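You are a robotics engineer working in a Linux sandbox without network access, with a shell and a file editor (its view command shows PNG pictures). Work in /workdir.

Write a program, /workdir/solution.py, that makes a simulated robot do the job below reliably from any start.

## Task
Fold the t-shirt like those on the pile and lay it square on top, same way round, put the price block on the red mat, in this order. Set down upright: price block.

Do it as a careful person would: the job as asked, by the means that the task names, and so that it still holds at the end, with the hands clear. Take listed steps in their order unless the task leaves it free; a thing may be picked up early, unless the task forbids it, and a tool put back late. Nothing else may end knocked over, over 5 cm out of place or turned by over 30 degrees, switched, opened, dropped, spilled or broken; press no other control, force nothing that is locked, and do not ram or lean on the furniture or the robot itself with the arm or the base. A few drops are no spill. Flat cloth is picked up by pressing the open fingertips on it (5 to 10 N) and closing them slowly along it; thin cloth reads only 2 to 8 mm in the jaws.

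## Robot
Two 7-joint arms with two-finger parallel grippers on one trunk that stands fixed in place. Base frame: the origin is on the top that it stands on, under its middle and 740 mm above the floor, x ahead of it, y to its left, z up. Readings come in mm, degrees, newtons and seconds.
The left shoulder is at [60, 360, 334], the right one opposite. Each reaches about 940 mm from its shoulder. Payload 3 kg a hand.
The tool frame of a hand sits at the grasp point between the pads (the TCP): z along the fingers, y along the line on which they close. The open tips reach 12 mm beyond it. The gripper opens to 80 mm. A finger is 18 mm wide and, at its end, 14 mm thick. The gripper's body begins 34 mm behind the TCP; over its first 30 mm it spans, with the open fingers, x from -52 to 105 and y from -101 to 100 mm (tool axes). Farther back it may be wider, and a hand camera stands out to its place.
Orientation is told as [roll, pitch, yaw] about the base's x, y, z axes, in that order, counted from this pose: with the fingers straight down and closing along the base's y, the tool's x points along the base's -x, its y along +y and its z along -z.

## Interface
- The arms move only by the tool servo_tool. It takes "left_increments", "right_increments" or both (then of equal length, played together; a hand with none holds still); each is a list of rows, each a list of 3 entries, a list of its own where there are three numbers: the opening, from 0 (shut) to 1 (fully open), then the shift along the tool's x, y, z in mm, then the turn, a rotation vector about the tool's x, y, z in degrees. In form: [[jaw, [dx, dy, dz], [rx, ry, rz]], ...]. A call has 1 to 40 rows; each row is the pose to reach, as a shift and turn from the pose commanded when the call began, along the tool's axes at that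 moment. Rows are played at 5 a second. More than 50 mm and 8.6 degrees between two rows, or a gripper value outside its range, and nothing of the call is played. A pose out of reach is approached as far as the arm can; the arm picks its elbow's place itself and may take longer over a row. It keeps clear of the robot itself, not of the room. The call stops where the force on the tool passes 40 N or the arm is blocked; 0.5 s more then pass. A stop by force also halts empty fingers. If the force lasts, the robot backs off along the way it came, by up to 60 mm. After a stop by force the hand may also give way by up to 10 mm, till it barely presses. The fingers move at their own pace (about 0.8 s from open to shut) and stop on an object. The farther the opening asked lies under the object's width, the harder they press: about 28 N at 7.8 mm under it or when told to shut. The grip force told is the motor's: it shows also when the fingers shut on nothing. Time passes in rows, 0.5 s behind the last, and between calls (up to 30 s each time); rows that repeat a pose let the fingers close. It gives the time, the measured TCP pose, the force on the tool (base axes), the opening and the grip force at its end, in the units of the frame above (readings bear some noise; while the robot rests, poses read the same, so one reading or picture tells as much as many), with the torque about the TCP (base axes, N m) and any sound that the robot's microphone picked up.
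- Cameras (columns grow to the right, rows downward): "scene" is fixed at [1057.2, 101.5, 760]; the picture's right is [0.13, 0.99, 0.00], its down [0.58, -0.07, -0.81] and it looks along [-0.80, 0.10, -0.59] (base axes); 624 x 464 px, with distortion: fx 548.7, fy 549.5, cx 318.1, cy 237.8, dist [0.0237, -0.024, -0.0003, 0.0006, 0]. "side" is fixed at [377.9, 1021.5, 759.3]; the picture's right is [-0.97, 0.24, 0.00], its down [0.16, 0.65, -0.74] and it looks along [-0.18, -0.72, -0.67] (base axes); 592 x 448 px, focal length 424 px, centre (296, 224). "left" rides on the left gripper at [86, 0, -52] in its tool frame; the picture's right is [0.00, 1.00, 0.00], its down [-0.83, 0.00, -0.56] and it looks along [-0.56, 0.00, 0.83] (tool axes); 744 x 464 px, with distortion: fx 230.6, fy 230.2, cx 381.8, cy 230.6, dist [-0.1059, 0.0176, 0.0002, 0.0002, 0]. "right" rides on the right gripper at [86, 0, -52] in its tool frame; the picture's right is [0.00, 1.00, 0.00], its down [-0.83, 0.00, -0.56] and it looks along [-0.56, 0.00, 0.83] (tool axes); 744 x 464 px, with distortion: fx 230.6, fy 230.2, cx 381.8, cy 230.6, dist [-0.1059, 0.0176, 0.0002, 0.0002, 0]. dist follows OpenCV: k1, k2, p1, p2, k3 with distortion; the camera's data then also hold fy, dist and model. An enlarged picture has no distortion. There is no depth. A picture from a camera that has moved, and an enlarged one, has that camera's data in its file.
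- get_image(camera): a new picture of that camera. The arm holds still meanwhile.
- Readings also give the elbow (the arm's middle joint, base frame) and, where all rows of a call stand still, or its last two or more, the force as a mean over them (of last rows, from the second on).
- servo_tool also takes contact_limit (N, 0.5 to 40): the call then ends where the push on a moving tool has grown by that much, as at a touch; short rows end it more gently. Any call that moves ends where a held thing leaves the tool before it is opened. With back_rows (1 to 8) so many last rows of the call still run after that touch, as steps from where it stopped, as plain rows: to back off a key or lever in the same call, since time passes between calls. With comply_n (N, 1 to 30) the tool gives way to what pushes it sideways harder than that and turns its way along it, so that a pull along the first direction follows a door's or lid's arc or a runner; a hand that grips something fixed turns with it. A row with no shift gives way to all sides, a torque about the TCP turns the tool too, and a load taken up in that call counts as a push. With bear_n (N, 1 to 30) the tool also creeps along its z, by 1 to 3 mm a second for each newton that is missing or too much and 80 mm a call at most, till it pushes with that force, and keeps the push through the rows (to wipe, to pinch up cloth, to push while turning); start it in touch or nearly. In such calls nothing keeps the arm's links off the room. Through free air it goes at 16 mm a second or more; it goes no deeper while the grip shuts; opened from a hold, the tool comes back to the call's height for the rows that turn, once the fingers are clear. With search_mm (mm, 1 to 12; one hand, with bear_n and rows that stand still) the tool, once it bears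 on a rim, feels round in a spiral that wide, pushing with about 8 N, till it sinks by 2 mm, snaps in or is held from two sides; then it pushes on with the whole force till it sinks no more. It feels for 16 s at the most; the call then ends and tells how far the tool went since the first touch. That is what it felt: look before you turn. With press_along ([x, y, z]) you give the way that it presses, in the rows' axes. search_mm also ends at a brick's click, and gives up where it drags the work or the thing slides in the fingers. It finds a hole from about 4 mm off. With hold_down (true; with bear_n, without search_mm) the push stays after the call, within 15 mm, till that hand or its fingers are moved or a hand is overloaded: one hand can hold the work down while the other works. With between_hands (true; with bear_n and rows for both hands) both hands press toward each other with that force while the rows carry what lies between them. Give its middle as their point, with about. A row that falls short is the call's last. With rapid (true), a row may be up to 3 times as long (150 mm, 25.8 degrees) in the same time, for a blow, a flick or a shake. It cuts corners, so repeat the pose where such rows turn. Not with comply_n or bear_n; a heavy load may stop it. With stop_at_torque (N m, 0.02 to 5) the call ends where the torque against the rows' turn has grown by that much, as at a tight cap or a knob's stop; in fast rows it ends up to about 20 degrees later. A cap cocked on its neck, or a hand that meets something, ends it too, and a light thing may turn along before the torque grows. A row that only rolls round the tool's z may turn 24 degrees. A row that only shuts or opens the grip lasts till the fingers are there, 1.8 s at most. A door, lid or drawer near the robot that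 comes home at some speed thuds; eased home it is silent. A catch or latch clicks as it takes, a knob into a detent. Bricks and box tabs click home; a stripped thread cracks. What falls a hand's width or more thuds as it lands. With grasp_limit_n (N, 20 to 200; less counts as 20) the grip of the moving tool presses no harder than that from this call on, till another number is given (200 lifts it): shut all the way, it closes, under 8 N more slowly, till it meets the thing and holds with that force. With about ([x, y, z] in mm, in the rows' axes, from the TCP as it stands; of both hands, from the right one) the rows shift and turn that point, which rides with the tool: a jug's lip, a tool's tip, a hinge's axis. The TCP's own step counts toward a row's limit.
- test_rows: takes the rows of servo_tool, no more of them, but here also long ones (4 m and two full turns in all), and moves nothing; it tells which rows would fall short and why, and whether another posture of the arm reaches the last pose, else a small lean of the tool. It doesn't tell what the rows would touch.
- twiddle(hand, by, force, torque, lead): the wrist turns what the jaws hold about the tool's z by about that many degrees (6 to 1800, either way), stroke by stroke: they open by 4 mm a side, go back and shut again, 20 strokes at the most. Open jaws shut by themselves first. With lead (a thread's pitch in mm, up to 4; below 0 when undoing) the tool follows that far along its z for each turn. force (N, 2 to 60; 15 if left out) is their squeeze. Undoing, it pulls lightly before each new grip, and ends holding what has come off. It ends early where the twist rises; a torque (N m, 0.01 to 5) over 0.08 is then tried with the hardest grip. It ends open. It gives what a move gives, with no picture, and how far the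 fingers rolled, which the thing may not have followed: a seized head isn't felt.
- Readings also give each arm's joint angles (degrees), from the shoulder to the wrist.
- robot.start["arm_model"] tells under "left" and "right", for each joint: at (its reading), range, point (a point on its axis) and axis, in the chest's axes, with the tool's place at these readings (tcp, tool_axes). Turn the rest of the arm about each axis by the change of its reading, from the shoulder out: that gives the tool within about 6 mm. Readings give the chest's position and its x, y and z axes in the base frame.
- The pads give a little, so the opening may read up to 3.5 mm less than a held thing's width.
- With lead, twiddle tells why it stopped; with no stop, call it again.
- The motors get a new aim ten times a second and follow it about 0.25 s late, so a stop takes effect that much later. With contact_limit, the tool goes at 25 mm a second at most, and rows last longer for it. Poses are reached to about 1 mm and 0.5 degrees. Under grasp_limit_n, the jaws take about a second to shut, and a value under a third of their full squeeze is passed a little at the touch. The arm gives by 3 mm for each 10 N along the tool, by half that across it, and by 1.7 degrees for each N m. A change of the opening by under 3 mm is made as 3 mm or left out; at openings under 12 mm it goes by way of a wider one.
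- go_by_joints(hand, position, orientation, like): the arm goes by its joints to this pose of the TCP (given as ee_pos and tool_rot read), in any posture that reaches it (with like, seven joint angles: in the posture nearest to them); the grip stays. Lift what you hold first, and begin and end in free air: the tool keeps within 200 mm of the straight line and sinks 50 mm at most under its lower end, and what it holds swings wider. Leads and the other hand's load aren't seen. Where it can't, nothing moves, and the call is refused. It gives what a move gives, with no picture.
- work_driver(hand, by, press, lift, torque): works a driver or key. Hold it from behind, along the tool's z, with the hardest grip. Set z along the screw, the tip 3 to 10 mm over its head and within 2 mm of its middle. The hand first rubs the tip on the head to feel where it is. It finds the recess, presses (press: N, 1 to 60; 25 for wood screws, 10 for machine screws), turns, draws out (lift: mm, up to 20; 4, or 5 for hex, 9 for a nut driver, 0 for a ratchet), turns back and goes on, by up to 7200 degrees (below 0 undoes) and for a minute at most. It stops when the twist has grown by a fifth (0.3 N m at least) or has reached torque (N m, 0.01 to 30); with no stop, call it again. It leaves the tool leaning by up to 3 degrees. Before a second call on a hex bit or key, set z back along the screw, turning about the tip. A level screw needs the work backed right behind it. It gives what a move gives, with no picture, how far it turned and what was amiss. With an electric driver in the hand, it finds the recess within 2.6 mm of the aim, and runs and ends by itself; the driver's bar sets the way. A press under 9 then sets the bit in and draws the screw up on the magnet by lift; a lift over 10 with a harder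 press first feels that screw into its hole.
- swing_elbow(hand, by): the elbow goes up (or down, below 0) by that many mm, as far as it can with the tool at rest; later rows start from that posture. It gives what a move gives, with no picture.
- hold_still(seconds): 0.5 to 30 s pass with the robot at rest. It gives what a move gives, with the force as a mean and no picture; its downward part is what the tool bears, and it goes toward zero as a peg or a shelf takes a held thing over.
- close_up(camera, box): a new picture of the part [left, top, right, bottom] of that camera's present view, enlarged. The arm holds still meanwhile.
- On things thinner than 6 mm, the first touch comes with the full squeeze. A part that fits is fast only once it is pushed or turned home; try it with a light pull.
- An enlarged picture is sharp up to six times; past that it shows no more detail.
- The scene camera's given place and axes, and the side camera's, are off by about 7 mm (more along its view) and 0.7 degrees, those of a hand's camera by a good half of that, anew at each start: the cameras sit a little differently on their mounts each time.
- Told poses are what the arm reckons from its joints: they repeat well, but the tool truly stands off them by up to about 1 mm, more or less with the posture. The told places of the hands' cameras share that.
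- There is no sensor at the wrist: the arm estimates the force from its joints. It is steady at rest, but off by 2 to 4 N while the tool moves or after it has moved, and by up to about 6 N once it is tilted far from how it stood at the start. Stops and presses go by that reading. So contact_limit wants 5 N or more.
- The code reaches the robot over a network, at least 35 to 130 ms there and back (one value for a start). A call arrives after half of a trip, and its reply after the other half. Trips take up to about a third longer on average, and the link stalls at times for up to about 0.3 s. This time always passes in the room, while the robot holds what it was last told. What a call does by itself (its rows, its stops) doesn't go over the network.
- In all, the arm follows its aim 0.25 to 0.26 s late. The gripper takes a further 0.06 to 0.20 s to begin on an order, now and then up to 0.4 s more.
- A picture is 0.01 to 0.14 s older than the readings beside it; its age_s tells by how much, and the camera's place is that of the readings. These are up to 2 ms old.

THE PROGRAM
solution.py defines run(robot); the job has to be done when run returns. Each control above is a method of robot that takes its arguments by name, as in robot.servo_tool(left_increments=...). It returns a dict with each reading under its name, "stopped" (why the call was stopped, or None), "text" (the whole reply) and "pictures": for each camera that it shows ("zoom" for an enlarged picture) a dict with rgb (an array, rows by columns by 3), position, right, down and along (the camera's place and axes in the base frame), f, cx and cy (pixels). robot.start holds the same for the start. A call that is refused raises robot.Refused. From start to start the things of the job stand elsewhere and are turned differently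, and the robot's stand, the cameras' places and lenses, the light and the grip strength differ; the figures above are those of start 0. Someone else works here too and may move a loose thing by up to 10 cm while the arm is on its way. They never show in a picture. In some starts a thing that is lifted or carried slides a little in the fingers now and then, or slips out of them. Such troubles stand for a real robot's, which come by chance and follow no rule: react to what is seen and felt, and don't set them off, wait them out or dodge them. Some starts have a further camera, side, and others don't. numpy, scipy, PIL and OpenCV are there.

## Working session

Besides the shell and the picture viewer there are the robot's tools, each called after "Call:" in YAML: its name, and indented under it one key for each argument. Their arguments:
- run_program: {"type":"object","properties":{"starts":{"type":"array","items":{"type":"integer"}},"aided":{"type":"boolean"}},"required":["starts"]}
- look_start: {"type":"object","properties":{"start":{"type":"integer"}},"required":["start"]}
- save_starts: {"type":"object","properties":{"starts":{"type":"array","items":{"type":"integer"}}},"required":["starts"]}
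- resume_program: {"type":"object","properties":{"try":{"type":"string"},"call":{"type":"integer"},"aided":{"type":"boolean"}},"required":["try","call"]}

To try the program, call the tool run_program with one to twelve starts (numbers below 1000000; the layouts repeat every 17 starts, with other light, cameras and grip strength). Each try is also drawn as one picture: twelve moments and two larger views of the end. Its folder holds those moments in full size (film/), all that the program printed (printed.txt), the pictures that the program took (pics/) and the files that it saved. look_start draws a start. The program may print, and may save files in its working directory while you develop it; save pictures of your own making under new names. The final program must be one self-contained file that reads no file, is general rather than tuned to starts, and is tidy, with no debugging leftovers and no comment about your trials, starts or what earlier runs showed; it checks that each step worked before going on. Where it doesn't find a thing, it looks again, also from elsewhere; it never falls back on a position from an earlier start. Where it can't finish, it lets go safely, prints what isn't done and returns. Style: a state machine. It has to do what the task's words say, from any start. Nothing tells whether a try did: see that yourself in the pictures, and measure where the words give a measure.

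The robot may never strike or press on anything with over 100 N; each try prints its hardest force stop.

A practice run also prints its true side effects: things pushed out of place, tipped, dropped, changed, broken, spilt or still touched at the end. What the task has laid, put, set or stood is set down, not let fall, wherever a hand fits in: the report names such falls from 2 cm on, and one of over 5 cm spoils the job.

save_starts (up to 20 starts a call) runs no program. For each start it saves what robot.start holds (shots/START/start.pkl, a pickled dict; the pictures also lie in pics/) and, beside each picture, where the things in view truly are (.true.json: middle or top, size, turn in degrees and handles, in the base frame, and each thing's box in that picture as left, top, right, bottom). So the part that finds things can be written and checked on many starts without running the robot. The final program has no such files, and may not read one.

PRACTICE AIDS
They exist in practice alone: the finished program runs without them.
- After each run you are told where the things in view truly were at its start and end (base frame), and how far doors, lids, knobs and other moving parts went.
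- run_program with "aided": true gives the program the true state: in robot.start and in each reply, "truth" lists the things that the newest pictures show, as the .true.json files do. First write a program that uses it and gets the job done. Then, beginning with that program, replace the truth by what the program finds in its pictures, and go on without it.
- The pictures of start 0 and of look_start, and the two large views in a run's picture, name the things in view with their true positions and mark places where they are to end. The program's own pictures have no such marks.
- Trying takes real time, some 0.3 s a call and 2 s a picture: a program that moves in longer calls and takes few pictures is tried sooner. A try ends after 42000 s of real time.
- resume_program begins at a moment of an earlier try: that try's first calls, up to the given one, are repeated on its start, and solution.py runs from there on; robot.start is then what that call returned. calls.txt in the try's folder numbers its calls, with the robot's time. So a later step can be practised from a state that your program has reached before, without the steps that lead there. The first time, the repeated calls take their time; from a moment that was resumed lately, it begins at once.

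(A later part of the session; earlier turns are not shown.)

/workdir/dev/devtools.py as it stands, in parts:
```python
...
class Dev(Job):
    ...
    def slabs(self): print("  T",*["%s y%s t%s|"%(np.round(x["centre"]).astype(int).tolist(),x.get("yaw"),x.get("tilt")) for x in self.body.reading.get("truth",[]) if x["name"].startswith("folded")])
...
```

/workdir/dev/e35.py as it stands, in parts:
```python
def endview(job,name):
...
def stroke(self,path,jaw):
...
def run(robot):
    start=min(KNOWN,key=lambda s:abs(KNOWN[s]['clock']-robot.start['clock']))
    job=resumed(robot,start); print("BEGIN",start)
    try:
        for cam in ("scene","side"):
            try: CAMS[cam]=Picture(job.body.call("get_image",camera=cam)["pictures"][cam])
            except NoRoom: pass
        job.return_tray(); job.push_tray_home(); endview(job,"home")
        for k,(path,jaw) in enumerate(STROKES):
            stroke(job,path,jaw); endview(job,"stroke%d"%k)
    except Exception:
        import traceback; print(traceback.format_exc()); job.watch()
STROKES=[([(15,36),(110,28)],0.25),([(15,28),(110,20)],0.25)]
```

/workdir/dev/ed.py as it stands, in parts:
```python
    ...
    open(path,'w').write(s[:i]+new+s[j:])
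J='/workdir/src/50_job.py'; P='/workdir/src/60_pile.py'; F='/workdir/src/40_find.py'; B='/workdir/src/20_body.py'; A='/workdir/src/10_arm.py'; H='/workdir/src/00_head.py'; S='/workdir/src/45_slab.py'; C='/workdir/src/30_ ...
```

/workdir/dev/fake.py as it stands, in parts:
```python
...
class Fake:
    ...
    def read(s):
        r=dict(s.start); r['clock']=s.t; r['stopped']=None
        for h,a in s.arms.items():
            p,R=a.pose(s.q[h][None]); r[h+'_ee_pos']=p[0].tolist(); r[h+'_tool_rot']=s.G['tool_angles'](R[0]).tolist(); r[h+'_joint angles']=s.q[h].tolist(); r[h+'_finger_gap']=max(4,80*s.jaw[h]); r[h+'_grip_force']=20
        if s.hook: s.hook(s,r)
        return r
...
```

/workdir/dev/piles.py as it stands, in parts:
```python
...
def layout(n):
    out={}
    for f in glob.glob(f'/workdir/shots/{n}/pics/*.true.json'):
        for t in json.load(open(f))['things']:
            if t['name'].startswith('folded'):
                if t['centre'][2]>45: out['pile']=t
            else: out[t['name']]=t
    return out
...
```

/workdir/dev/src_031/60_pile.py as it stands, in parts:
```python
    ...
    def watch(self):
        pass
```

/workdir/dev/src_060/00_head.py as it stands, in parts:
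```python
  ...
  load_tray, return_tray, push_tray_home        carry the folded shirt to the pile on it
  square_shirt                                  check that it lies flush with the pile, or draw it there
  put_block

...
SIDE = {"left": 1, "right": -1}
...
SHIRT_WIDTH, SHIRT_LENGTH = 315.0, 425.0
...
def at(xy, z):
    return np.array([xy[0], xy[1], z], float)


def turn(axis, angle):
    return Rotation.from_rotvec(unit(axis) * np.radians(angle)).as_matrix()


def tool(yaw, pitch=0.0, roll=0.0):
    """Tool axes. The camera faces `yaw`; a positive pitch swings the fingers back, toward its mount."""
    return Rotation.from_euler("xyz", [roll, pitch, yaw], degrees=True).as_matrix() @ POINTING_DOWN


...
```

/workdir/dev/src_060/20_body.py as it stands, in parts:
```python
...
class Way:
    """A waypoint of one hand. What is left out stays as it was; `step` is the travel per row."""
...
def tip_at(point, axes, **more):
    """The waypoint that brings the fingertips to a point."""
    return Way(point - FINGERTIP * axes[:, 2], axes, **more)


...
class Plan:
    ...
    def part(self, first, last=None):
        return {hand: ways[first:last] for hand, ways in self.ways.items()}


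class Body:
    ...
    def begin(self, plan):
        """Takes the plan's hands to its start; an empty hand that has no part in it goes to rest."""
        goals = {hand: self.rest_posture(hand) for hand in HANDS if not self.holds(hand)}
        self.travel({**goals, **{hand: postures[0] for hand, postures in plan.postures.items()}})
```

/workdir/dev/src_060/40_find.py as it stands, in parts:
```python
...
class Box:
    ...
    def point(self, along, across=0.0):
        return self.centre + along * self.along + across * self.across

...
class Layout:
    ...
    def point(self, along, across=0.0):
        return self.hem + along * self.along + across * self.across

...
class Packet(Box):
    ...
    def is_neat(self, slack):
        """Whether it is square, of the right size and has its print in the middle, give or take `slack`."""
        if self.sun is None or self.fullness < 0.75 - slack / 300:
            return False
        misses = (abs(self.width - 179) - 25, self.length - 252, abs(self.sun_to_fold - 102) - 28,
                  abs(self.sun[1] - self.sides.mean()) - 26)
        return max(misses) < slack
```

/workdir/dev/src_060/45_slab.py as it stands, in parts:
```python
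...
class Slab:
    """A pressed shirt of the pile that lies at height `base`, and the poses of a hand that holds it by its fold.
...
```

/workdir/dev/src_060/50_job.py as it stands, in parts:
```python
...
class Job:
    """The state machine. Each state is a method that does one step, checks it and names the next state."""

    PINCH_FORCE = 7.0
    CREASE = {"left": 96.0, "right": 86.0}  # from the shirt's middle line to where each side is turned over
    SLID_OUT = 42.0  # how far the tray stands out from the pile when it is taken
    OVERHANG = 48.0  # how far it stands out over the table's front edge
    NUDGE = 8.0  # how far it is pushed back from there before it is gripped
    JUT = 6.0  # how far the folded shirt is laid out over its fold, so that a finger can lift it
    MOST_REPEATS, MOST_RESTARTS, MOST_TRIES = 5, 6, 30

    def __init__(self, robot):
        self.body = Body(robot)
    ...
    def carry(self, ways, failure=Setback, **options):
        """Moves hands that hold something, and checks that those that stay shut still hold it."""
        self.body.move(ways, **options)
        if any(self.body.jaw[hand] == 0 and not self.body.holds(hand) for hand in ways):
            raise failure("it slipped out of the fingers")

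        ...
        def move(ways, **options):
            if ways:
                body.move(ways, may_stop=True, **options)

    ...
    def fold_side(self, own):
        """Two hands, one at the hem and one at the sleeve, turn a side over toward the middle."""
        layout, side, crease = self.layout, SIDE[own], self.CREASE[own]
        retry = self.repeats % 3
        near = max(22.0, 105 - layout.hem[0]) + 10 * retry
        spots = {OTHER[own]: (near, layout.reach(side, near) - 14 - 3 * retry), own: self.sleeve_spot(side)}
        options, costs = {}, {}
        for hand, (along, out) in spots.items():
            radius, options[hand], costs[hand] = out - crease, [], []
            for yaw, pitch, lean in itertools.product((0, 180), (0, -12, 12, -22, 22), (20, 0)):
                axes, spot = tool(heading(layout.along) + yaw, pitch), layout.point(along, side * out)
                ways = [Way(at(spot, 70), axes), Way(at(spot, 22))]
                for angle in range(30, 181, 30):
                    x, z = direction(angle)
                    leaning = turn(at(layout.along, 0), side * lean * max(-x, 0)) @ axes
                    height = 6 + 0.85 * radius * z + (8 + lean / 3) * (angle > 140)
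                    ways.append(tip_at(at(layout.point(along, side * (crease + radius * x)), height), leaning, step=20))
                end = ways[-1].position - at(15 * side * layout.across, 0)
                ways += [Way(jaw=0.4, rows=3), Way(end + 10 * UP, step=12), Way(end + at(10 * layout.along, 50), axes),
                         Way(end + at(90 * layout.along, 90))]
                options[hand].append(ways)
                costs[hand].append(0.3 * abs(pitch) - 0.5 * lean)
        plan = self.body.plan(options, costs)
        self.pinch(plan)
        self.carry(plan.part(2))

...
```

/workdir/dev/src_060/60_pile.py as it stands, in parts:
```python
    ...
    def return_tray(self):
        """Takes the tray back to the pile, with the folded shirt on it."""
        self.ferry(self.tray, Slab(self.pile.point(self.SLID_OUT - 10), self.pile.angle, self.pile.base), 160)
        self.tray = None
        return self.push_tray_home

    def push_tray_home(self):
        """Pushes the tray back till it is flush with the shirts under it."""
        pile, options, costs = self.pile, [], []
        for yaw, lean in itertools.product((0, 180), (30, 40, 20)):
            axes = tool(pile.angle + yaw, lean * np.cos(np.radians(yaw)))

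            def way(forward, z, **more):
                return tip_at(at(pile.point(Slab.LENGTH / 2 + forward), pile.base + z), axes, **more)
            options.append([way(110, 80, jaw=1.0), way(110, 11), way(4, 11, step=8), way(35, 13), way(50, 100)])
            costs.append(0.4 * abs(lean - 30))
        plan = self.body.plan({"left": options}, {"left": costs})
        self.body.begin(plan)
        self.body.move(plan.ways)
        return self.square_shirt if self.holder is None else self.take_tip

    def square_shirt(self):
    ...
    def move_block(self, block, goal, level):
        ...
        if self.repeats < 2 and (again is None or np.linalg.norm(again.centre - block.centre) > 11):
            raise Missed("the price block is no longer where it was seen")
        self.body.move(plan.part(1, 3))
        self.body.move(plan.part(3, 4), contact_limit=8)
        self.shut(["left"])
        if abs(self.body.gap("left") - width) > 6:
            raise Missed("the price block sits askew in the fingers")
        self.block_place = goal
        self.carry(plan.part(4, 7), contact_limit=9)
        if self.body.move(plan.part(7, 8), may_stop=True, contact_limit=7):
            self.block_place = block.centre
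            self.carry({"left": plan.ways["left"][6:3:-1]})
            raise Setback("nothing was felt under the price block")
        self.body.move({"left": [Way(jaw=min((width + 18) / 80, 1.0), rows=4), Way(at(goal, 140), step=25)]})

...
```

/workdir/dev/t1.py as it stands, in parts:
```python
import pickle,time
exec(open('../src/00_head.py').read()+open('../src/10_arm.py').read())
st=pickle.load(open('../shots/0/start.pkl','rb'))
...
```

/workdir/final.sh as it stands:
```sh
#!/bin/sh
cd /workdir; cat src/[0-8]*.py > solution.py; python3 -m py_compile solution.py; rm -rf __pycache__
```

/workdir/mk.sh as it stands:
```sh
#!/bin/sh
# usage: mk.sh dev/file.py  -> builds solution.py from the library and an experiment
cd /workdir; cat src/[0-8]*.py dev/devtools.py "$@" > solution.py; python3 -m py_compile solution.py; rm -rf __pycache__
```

View /tmp/s.png

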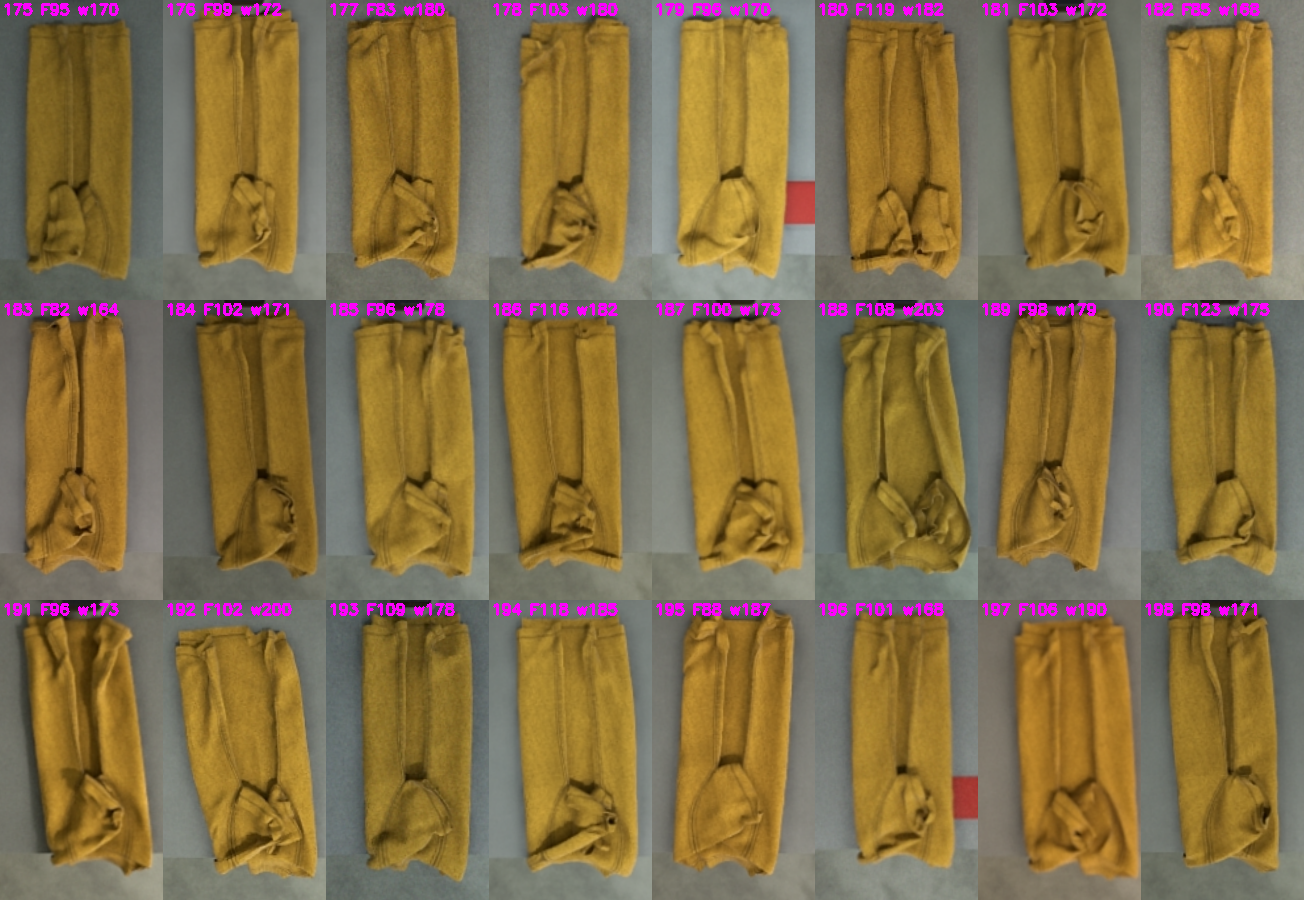

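```bash
cd /workdir; python3 - <<'EOF'
def rep(p,a,b):
    s=open(p).read(); assert s.count(a)==1,(p,a); open(p,'w').write(s.replace(a,b))
J='src/50_job.py'; P='src/60_pile.py'; F='src/40_find.py'
rep(J,'''CREASE = {"left": 96.0, "right": 86.0}''','''CREASE = {"left": 97.5, "right": 87.5}''')
rep(J,'''        layout, side, crease = self.layout, SIDE[own], self.CREASE[own]
        retry = self.repeats % 3
''','''        layout, side, retry = self.layout, SIDE[own], self.repeats % 3
        hidden_in_wrinkles = max(SHIRT_WIDTH - layout.widths.mean(), 4)
        crease = self.CREASE[own] - hidden_in_wrinkles / 3
''')
rep(F,'''abs(self.width - 179) - 25, self.length - 252, abs(self.sun_to_fold - 102) - 28,''','''abs(self.width - 170) - 16, self.length - 250, abs(self.sun_to_fold - 97) - 24,''')
rep(P,'''        """Pushes the tray back till it is flush with the shirts under it."""''','''        """Pushes the tray back till it is flush with the shirts under it; the fingers rise, to ease it off them."""''')
rep(P,'''            options.append([way(110, 80, jaw=1.0), way(110, 11), way(4, 11, step=8), way(35, 13), way(50, 100)])
''','''            options.append([way(110, 80, jaw=1.0), way(110, 8), way(36, 8, step=8), way(4, 13, step=8),
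                            way(4, 9), way(35, 11), way(50, 100)])
''')
rep(P,'''        return self.square_shirt if self.holder is None else self.take_tip
''','''        return self.smooth_shirt if self.holder is None else self.take_tip

    def smooth_shirt(self):
        """Strokes and pats down the middle of the fold, which the finger that held the tray has lifted."""
        pile, options, costs = self.pile, [], []
        for yaw, lean, swing in itertools.product((0, 180), (35, 45, 25), (0, -10, 10, -20, 20)):
            axes = turn(at(pile.along, 0), swing) @ tool(pile.angle + yaw, lean * np.cos(np.radians(yaw)))

            def way(along, z, **more):
                return tip_at(at(pile.point(along), pile.base + Slab.THICKNESS + z), axes, **more)
            options.append([way(140, 90, jaw=0.25), way(22, 85), way(22, 56), way(76, 22, step=12), way(74, 58),
                            way(96, 58), way(100, 12, step=12), Way(rows=2), way(104, 90, step=20)])
            costs.append(0.4 * abs(lean - 35) + abs(swing))
        with contextlib.suppress(NoRoom):
            plan = self.body.plan({"left": options}, {"left": costs})
            self.body.begin(plan)
            self.body.move(plan.ways)
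        return self.square_shirt
''')
rep(P,'''self.carry(plan.part(4, 7), contact_limit=9)''','''self.carry(plan.part(4, 7), contact_limit=14)''')
rep('src/00_head.py','''  square_shirt                                  check that it lies flush with the pile, or draw it there
''','''  smooth_shirt, square_shirt                    check that it lies flush with the pile, or draw it there
''')
s=open('dev/e35.py').read()
s=s.replace('''        for k,(path,jaw) in enumerate(STROKES):
            stroke(job,path,jaw); endview(job,"stroke%d"%k)
''','''        job.smooth_shirt(); endview(job,"smooth")
''').replace('job.return_tray(); ','job.return_tray(); job.watch(); job.slabs(); ')
open('dev/e36.py','w').write(s)
EOF
./mk.sh dev/known061.py dev/resume.py dev/e36.py; sed -n 1,60p dev/fakeB.py
```

```text
"""fakeB.py N: the pile states with made-up sightings, to check the kinematics"""
from fake import *
from piles import layout
G={}; exec(open('/workdir/solution.py').read(),G); G['print']=lambda *a:print('   ',*[x for x in a if isinstance(x,(str,int,dict))]) if a[0]=='PLAN' and (a[2]<18 or a[1]=='square_shirt') else 0; g=type('g',(),G)
n=int(sys.argv[1]); L=layout(n or 17); os.chdir('/tmp'); edge=L['red mat']['top'][0]+85
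f=Fake(G,n); f.room.front_edge=edge; job=g.Job(f); job.edge=job.body.room.front_edge=edge
def rect(c,a,l,w):
    v=g.direction(a); u=g.leftward(v); return g.Box(np.array([np.array(c)+i*l/2*v+j*w/2*u for i,j in ((1,1),(1,-1),(-1,-1),(-1,1))]),a)
job.pile=job.home=pile=g.Slab(L['pile']['centre'][:2],L['pile']['yaw']-90,42); W=dict(slab=pile,block=rect(L['price block']['centre'][:2],L['price block']['yaw'],56,28))
py=float(sys.argv[2]) if len(sys.argv)>2 else 10
G['find_slab']=lambda p,e,base,near=None: W['slab'] if base else g.Slab(near-[3,0],0,0)
G['find_sun']=lambda p,e,z,near:rect(near,0,5,5); G['find_shirt']=lambda *a:None
G['find_block']=lambda *a:W['block']; G['find_mat']=lambda *a:rect(L['red mat']['top'][:2],90,100,70)
pk=rect((edge+27-109,py),4,218,172); pk.sun=np.array([10,2]); pk.sun_to_fold=99; pk.sides=np.array([-80,80]); job.packet=pk; job.mat=G['find_mat']()
def check_packet(): return job.load_tray
job.check_packet=check_packet
offs=iter([[-42,0],[-44,3],[8,0]]); job.shirt_offset=lambda s:np.array(next(offs))
gap=job.body.gap
mv=job.body.move
def move(w,may_stop=False,**o):
    r=mv(w,may_stop,**o); return False if o.get('contact_limit')==7 else r
job.body.move=move
def fakegap(h):
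    fr=sys._getframe(1)
    return 13 if fr.f_code.co_name=='ferry' else fr.f_locals['width'] if fr.f_code.co_name=='move_block' else gap(h)
job.body.gap=fakegap
mb=job.move_block
def move_block(b,goal,l): print('    block ->',goal.round()); mb(b,goal,l); W['block']=rect(goal,90,56,28)
job.move_block=move_block
state=job.clear_front; k=0
print('LAYOUT',n)
try:
  while state:
    name=state.__name__; state=state()
    if name=='slide_tray_out': W['slab']=g.Slab(pile.point(42),pile.angle,42)
except g.Setback as e: print('    SETBACK',state.__name__,e)
```

Call:
resume_program:
  try: "060_start180"
  call: 151
  aided: true

```text
start 180: the program ran to its end; ended at 407 s after 24 calls; force stops 0; side effects: none; picture: runs/067_start180/film.png
truly, at the start (base frame, mm): yellow t-shirt middle [217.0, -90.0, 26.0], its own corners (two of the hem, then the upper outer ends) [[200.0, -82.0, 1.0], [228.0, -143.0, 1.0], [246.0, -181.0, 5.0], [159.0, -10.0, 1.0]], the middle of its top edge [206.0, -205.0, 1.0], 24% lying open; price block middle [381.0, 722.0, 18.0], turned 26.0 degrees; red mat top [397.0, 565.0, 3.0], turned 90.0 degrees
truly, at the end (base frame, mm): yellow t-shirt middle [115.0, 616.0, 76.0], its own corners (two of the hem, then the upper outer ends) [[71.0, 577.0, 68.0], [51.0, 643.0, 75.0], [30.0, 646.0, 63.0], [65.0, 591.0, 77.0]], the middle of its top edge [7.0, 577.0, 71.0], 27% lying open; price block middle [430.0, 794.0, 18.0], turned -2.0 degrees; red mat top [397.0, 565.0, 3.0], turned 90.0 degrees; folded yellow t-shirt middle [103.0, 612.0, 52.0], turned 105.0 degrees; folded yellow t-shirt middle [97.0, 612.0, 31.0], turned 104.0 degrees; folded yellow t-shirt middle [93.0, 603.0, 10.0], turned 102.0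 degrees
```

Call:
resume_program:
  try: "061_start188"
  call: 135
  aided: true

```text
start 188: the program ran to its end; ended at 367 s after 24 calls; force stops 0; side effects: none; picture: runs/068_start188/film.png
truly, at the start (base frame, mm): yellow t-shirt middle [241.0, 34.0, 26.0], its own corners (two of the hem, then the upper outer ends) [[223.0, 41.0, 1.0], [257.0, -17.0, 1.0], [280.0, -53.0, 5.0], [174.0, 107.0, 1.0]], the middle of its top edge [242.0, -81.0, 1.0], 24% lying open; price block middle [311.0, 762.0, 18.0], turned -114.0 degrees; red mat top [347.0, 565.0, 3.0], turned 90.0 degrees; folded yellow t-shirt middle [192.0, 558.0, 52.0], turned 96.0 degrees; folded yellow t-shirt middle [185.0, 559.0, 31.0], turned 97.0 degrees; folded yellow t-shirt middle [180.0, 554.0, 10.0], turned 94.0 degrees
truly, at the end (base frame, mm): yellow t-shirt middle [211.0, 563.0, 76.0], its own corners (two of the hem, then the upper outer ends) [[142.0, 520.0, 68.0], [140.0, 601.0, 75.0], [162.0, 578.0, 73.0], [153.0, 574.0, 71.0]], the middle of its top edge [111.0, 522.0, 79.0], 30% lying open; price block middle [311.0, 762.0, 18.0], turned -114.0 degrees; red mat top [347.0, 565.0, 3.0], turned 90.0 degrees; folded yellow t-shirt middle [192.0, 562.0, 52.0], turned 96.0 degrees; folded yellow t-shirt middle [184.0, 559.0, 31.0], turned 97.0 degrees; folded yellow t-shirt middle [179.0, 554.0, 10.0], turned 94.0 degrees
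```

```bash
cd /workdir; for d in $(ls -d runs/* | tail -2); do tail -16 $d/dev.txt | cut -c1-200; done; python3 - <<'EOF'
import cv2,numpy as np,glob
ims=[cv2.imread(d+'/shots.png') for d in sorted(glob.glob('/workdir/runs/*'))[-2:]]
cv2.imwrite('/tmp/s.png',np.hstack([ims[0][:,:400],ims[0][:,800:],ims[1][:,:800]]))
EOF
```

```text
  T [130, 618, 52] y102.0 t0| [99, 612, 31] y104.0 t0| [94, 603, 10] y102.0 t0|
PLAN push_tray_home 35 {'l': 0}
  #12 go_by t=389 (+2.8, real 2) L [325, 660, 132] [0, 30, 13] F[0, 2, 0] gap 65.8/0.1 
  #13 servo t=394 (+5.1, real 27) L [266, 647, 153] [0, 30, 13] F[0, 2, -1] gap 79.8/0.2 
  #14 go_by t=396 (+1.7, real 3) L [212, 611, 399] [0, 34, 0] F[2, 3, -2] gap 79.8/0.1 
AT home
  truth [[71, 577, 68], [49, 642, 74], [29, 645, 63], [63, 591, 77]] [3, 576, 71] 121 0.3
  T [103, 612, 52] y105.0 t0| [97, 612, 31] y104.0 t0| [93, 603, 10] y102.0 t0|
PLAN smooth_shirt 34 {'l': 0}
  #18 go_by t=399 (+2.8, real 2) L [250, 643, 162] [0, 35, 13] F[2, 2, 1] gap 79.8/0.0 
  #19 servo t=404 (+5.2, real 38) L [214, 635, 164] [0, 35, 13] F[0, 1, -2] gap 20.0/0.2 
  #20 go_by t=406 (+1.7, real 1) L [212, 610, 399] [0, 34, 0] F[2, 2, -2] gap 20.0/0.1 
  #21 servo t=407 (+1.5, real 1) L [212, 610, 399] [0, 34, 0] F[1, 2, -1] gap 79.8/0.1 
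AT smooth
  truth [[71, 577, 68], [51, 643, 75], [30, 646, 63], [65, 591, 77]] [7, 577, 71] 98 0.3
  T [103, 612, 52] y105.0 t0| [97, 612, 31] y104.0 t0| [93, 603, 10] y102.0 t0|
  T [222, 565, 52] y94.0 t0| [185, 559, 31] y97.0 t0| [180, 554, 10] y94.0 t0|
PLAN push_tray_home 35 {'l': 0}
  #12 go_by t=349 (+2.7, real 2) L [419, 582, 133] [0, 30, 6] F[2, -2, 0] gap 65.7/0.0 
  #13 servo t=354 (+5.4, real 34) L [359, 576, 153] [0, 30, 6] F[1, -1, -2] gap 79.4/0.0 
  #14 go_by t=356 (+1.9, real 1) L [238, 559, 399] [0, 34, 0] F[0, -1, -1] gap 79.4/0.0 
AT home
  truth [[142, 520, 68], [140, 601, 75], [162, 579, 73], [153, 574, 71]] [109, 521, 77] 122 0.3
  T [192, 562, 52] y96.0 t0| [184, 559, 31] y97.0 t0| [179, 554, 10] y94.0 t0|
PLAN smooth_shirt 35 {'l': 0}
  #18 go_by t=358 (+2.4, real 2) L [342, 574, 163] [0, 35, 6] F[1, -1, -1] gap 79.4/0.0 
  #19 servo t=364 (+5.3, real 38) L [306, 570, 163] [0, 35, 6] F[2, -1, -1] gap 20.1/0.0 
  #20 go_by t=366 (+1.8, real 1) L [238, 559, 400] [0, 34, 0] F[1, -2, -1] gap 20.1/0.1 
  #21 servo t=367 (+1.6, real 1) L [238, 559, 399] [0, 34, 0] F[0, -1, -1] gap 79.4/0.0 
AT smooth
  truth [[142, 520, 68], [140, 601, 75], [162, 578, 73], [153, 574, 71]] [111, 522, 79] 98 0.3
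  T [192, 562, 52] y96.0 t0| [184, 559, 31] y97.0 t0| [179, 554, 10] y94.0 t0|
```

View /tmp/s.png

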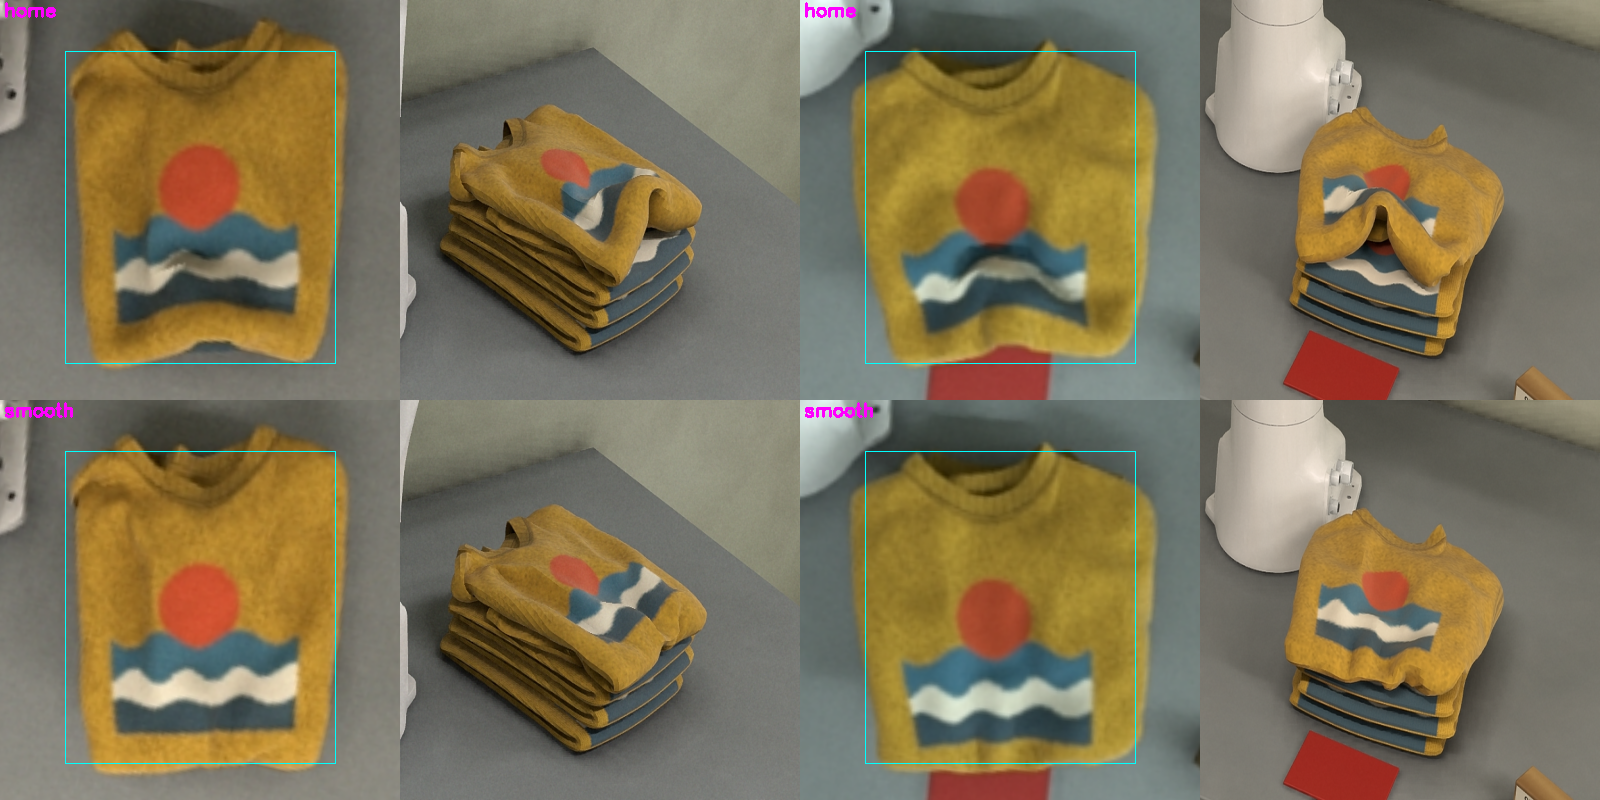

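```bash
cd /workdir; sed -i 's/way(100, 12, step=12), Way(rows=2)/way(100, 14, step=12), Way(rows=2)/' src/60_pile.py; ./mk.sh dev/e30.py; cd dev; sed "s/(a\[2\]<18 or a\[1\]=='square_shirt')/(a[1] in ('smooth_shirt','push_tray_home'))/" fakeB.py > fakeB2.py; for n in 0 1 2 3 4 5 6 7 8 10 11 12 13 14 15 16; do timeout 100 python3 fakeB2.py $n 2>&1 | grep -v 'block ->' | tr '\n' ' '; echo; done
```

```text
LAYOUT 0     PLAN push_tray_home 35 {'l': 0}     PLAN smooth_shirt 27 {'l': 5} 
LAYOUT 1     PLAN push_tray_home 35 {'l': 0}     PLAN smooth_shirt 35 {'l': 0}      !! clearance {'left': 9, 'between': 455}      !! clearance {'left': 8, 'between': 454}      !! clearance {'left': 7, 'between': 454}      !! clearance {'left': 7, 'between': 454}      !! clearance {'left': 7, 'between': 454}      !! clearance {'left': 7, 'between': 454}      !! clearance {'left': 9, 'between': 454}      !! clearance {'left': 9, 'between': 454}      !! clearance {'left': 8, 'between': 454}      !! clearance {'left': 7, 'between': 454}      !! clearance {'left': 7, 'between': 454}      !! clearance {'left': 7, 'between': 454}      !! clearance {'left': 7, 'between': 454}      !! clearance {'left': 9, 'between': 454} 
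LAYOUT 2     PLAN push_tray_home 35 {'l': 1}     PLAN smooth_shirt 29 {'l': 6} 
LAYOUT 3     PLAN push_tray_home 35 {'l': 0}     PLAN smooth_shirt 35 {'l': 0} 
LAYOUT 4     PLAN push_tray_home 26 {'l': 1}     PLAN smooth_shirt 20 {'l': 8} 
LAYOUT 5     PLAN push_tray_home 35 {'l': 0}     PLAN smooth_shirt 35 {'l': 0} 
LAYOUT 6     PLAN push_tray_home 35 {'l': 0}     PLAN smooth_shirt 27 {'l': 5} 
LAYOUT 7     PLAN push_tray_home 35 {'l': 1}     PLAN smooth_shirt 29 {'l': 8} 
LAYOUT 8     PLAN push_tray_home 35 {'l': 0}     PLAN smooth_shirt 35 {'l': 0}      !! clearance {'left': 8, 'between': 454}      !! clearance {'left': 7, 'between': 454}      !! clearance {'left': 7, 'between': 454}      !! clearance {'left': 7, 'between': 454}      !! clearance {'left': 7, 'between': 454}      !! clearance {'left': 7, 'between': 454}      !! clearance {'left': 9, 'between': 454}      !! clearance {'left': 8, 'between': 454}      !! clearance {'left': 7, 'between': 454}      !! clearance {'left': 7, 'between': 454}      !! clearance {'left': 7, 'between': 454}      !! clearance {'left': 7, 'between': 454}      !! clearance {'left': 7, 'between': 454}      !! clearance {'left': 9, 'between': 454} 
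LAYOUT 10     PLAN push_tray_home 35 {'l': 0}     PLAN smooth_shirt 34 {'l': 0} 
LAYOUT 11     PLAN push_tray_home 35 {'l': 0}     PLAN smooth_shirt 35 {'l': 5} 
LAYOUT 12     PLAN push_tray_home 35 {'l': 1}     PLAN smooth_shirt 26 {'l': 6} 
LAYOUT 13      !! clearance {'left': 7, 'between': 229}     PLAN push_tray_home 35 {'l': 0}     PLAN smooth_shirt 32 {'l': 5} 
LAYOUT 14     PLAN push_tray_home 35 {'l': 0}     PLAN smooth_shirt 27 {'l': 5} 
LAYOUT 15      !! clearance {'left': 6, 'between': 292}     PLAN push_tray_home 32 {'l': 1}     PLAN smooth_shirt 27 {'l': 8} 
LAYOUT 16     PLAN push_tray_home 35 {'l': 0}     PLAN smooth_shirt 29 {'l': 5} 
```

```bash
cd /workdir && ./final.sh && awk 'length>120' solution.py | head; wc -l solution.py; sed -n 1,80p solution.py; python3 -c "import ast;ast.parse(open('solution.py').read())"
```

```text
1923 solution.py
"""Fold a crumpled t-shirt, lay it on the pile, then put the price block on the red mat.

The job is a state machine (class Job). Without setbacks it goes through these states:

  survey                                        find the table's edge, the mat and the pile
  lift_heap, take_tip, spread_hem, lay_flat     hang the shirt up, hold it out, and lay it flat, print down
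  measure_shirt, fold_left_side, fold_right_side, fold_in_half, check_packet
  clear_front, slide_tray_out, fetch_tray       borrow the pile's stiff top shirt as a tray
  load_tray, return_tray, push_tray_home        carry the folded shirt to the pile on it
  smooth_shirt, square_shirt                    check that it lies flush with the pile, or draw it there
  put_block

A pile that stands in the middle of the table is pushed aside for the folding and then pushed back.
Lengths are in mm and angles in degrees, in the robot's base frame, unless said otherwise.
"""
import collections
import contextlib
import itertools

import cv2
import numpy as np
from scipy import ndimage
from scipy.spatial.transform import Rotation

HANDS = ("left", "right")
SIDE = {"left": 1, "right": -1}
OTHER = {"left": "right", "right": "left"}
UP = np.array([0.0, 0.0, 1.0])
POINTING_DOWN = np.diag([-1.0, 1.0, -1.0])
FINGERTIP = 12.0

SHIRT_WIDTH, SHIRT_LENGTH = 315.0, 425.0
FOLDED_WIDTH, FOLDED_LENGTH = 189.0, 229.0
WORKSPACE_SIDES = (-730.0, 1200.0)
WIDEST_TABLE = 930.0
BLOCK_SIZE = (56.0, 28.0, 36.0)
MAT_SIZE = (100.0, 70.0, 3.0)

FOLD, STACK, PLACE = "fold the t-shirt", "lay it square on the pile", "put the price block on the red mat"


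class Setback(Exception):
    """A step did not work out; the state machine decides how to go on."""


class NoRoom(Setback):
    """The arms cannot make a move without touching something; nothing has moved."""


class Missed(Setback):
    """A grip took nothing, and all lies as it did."""


def unit(v):
    v = np.asarray(v, float)
    return v / (np.linalg.norm(v) + 1e-12)


def heading(v):
    return float(np.degrees(np.arctan2(v[1], v[0])))


def direction(angle):
    return np.array([np.cos(np.radians(angle)), np.sin(np.radians(angle))])


def leftward(v):
    return np.array([-v[1], v[0]])


def wrap(angle, period=360.0):
    return (angle + period / 2) % period - period / 2


def at(xy, z):
    return np.array([xy[0], xy[1], z], float)


def turn(axis, angle):
    return Rotation.from_rotvec(unit(axis) * np.radians(angle)).as_matrix()
```

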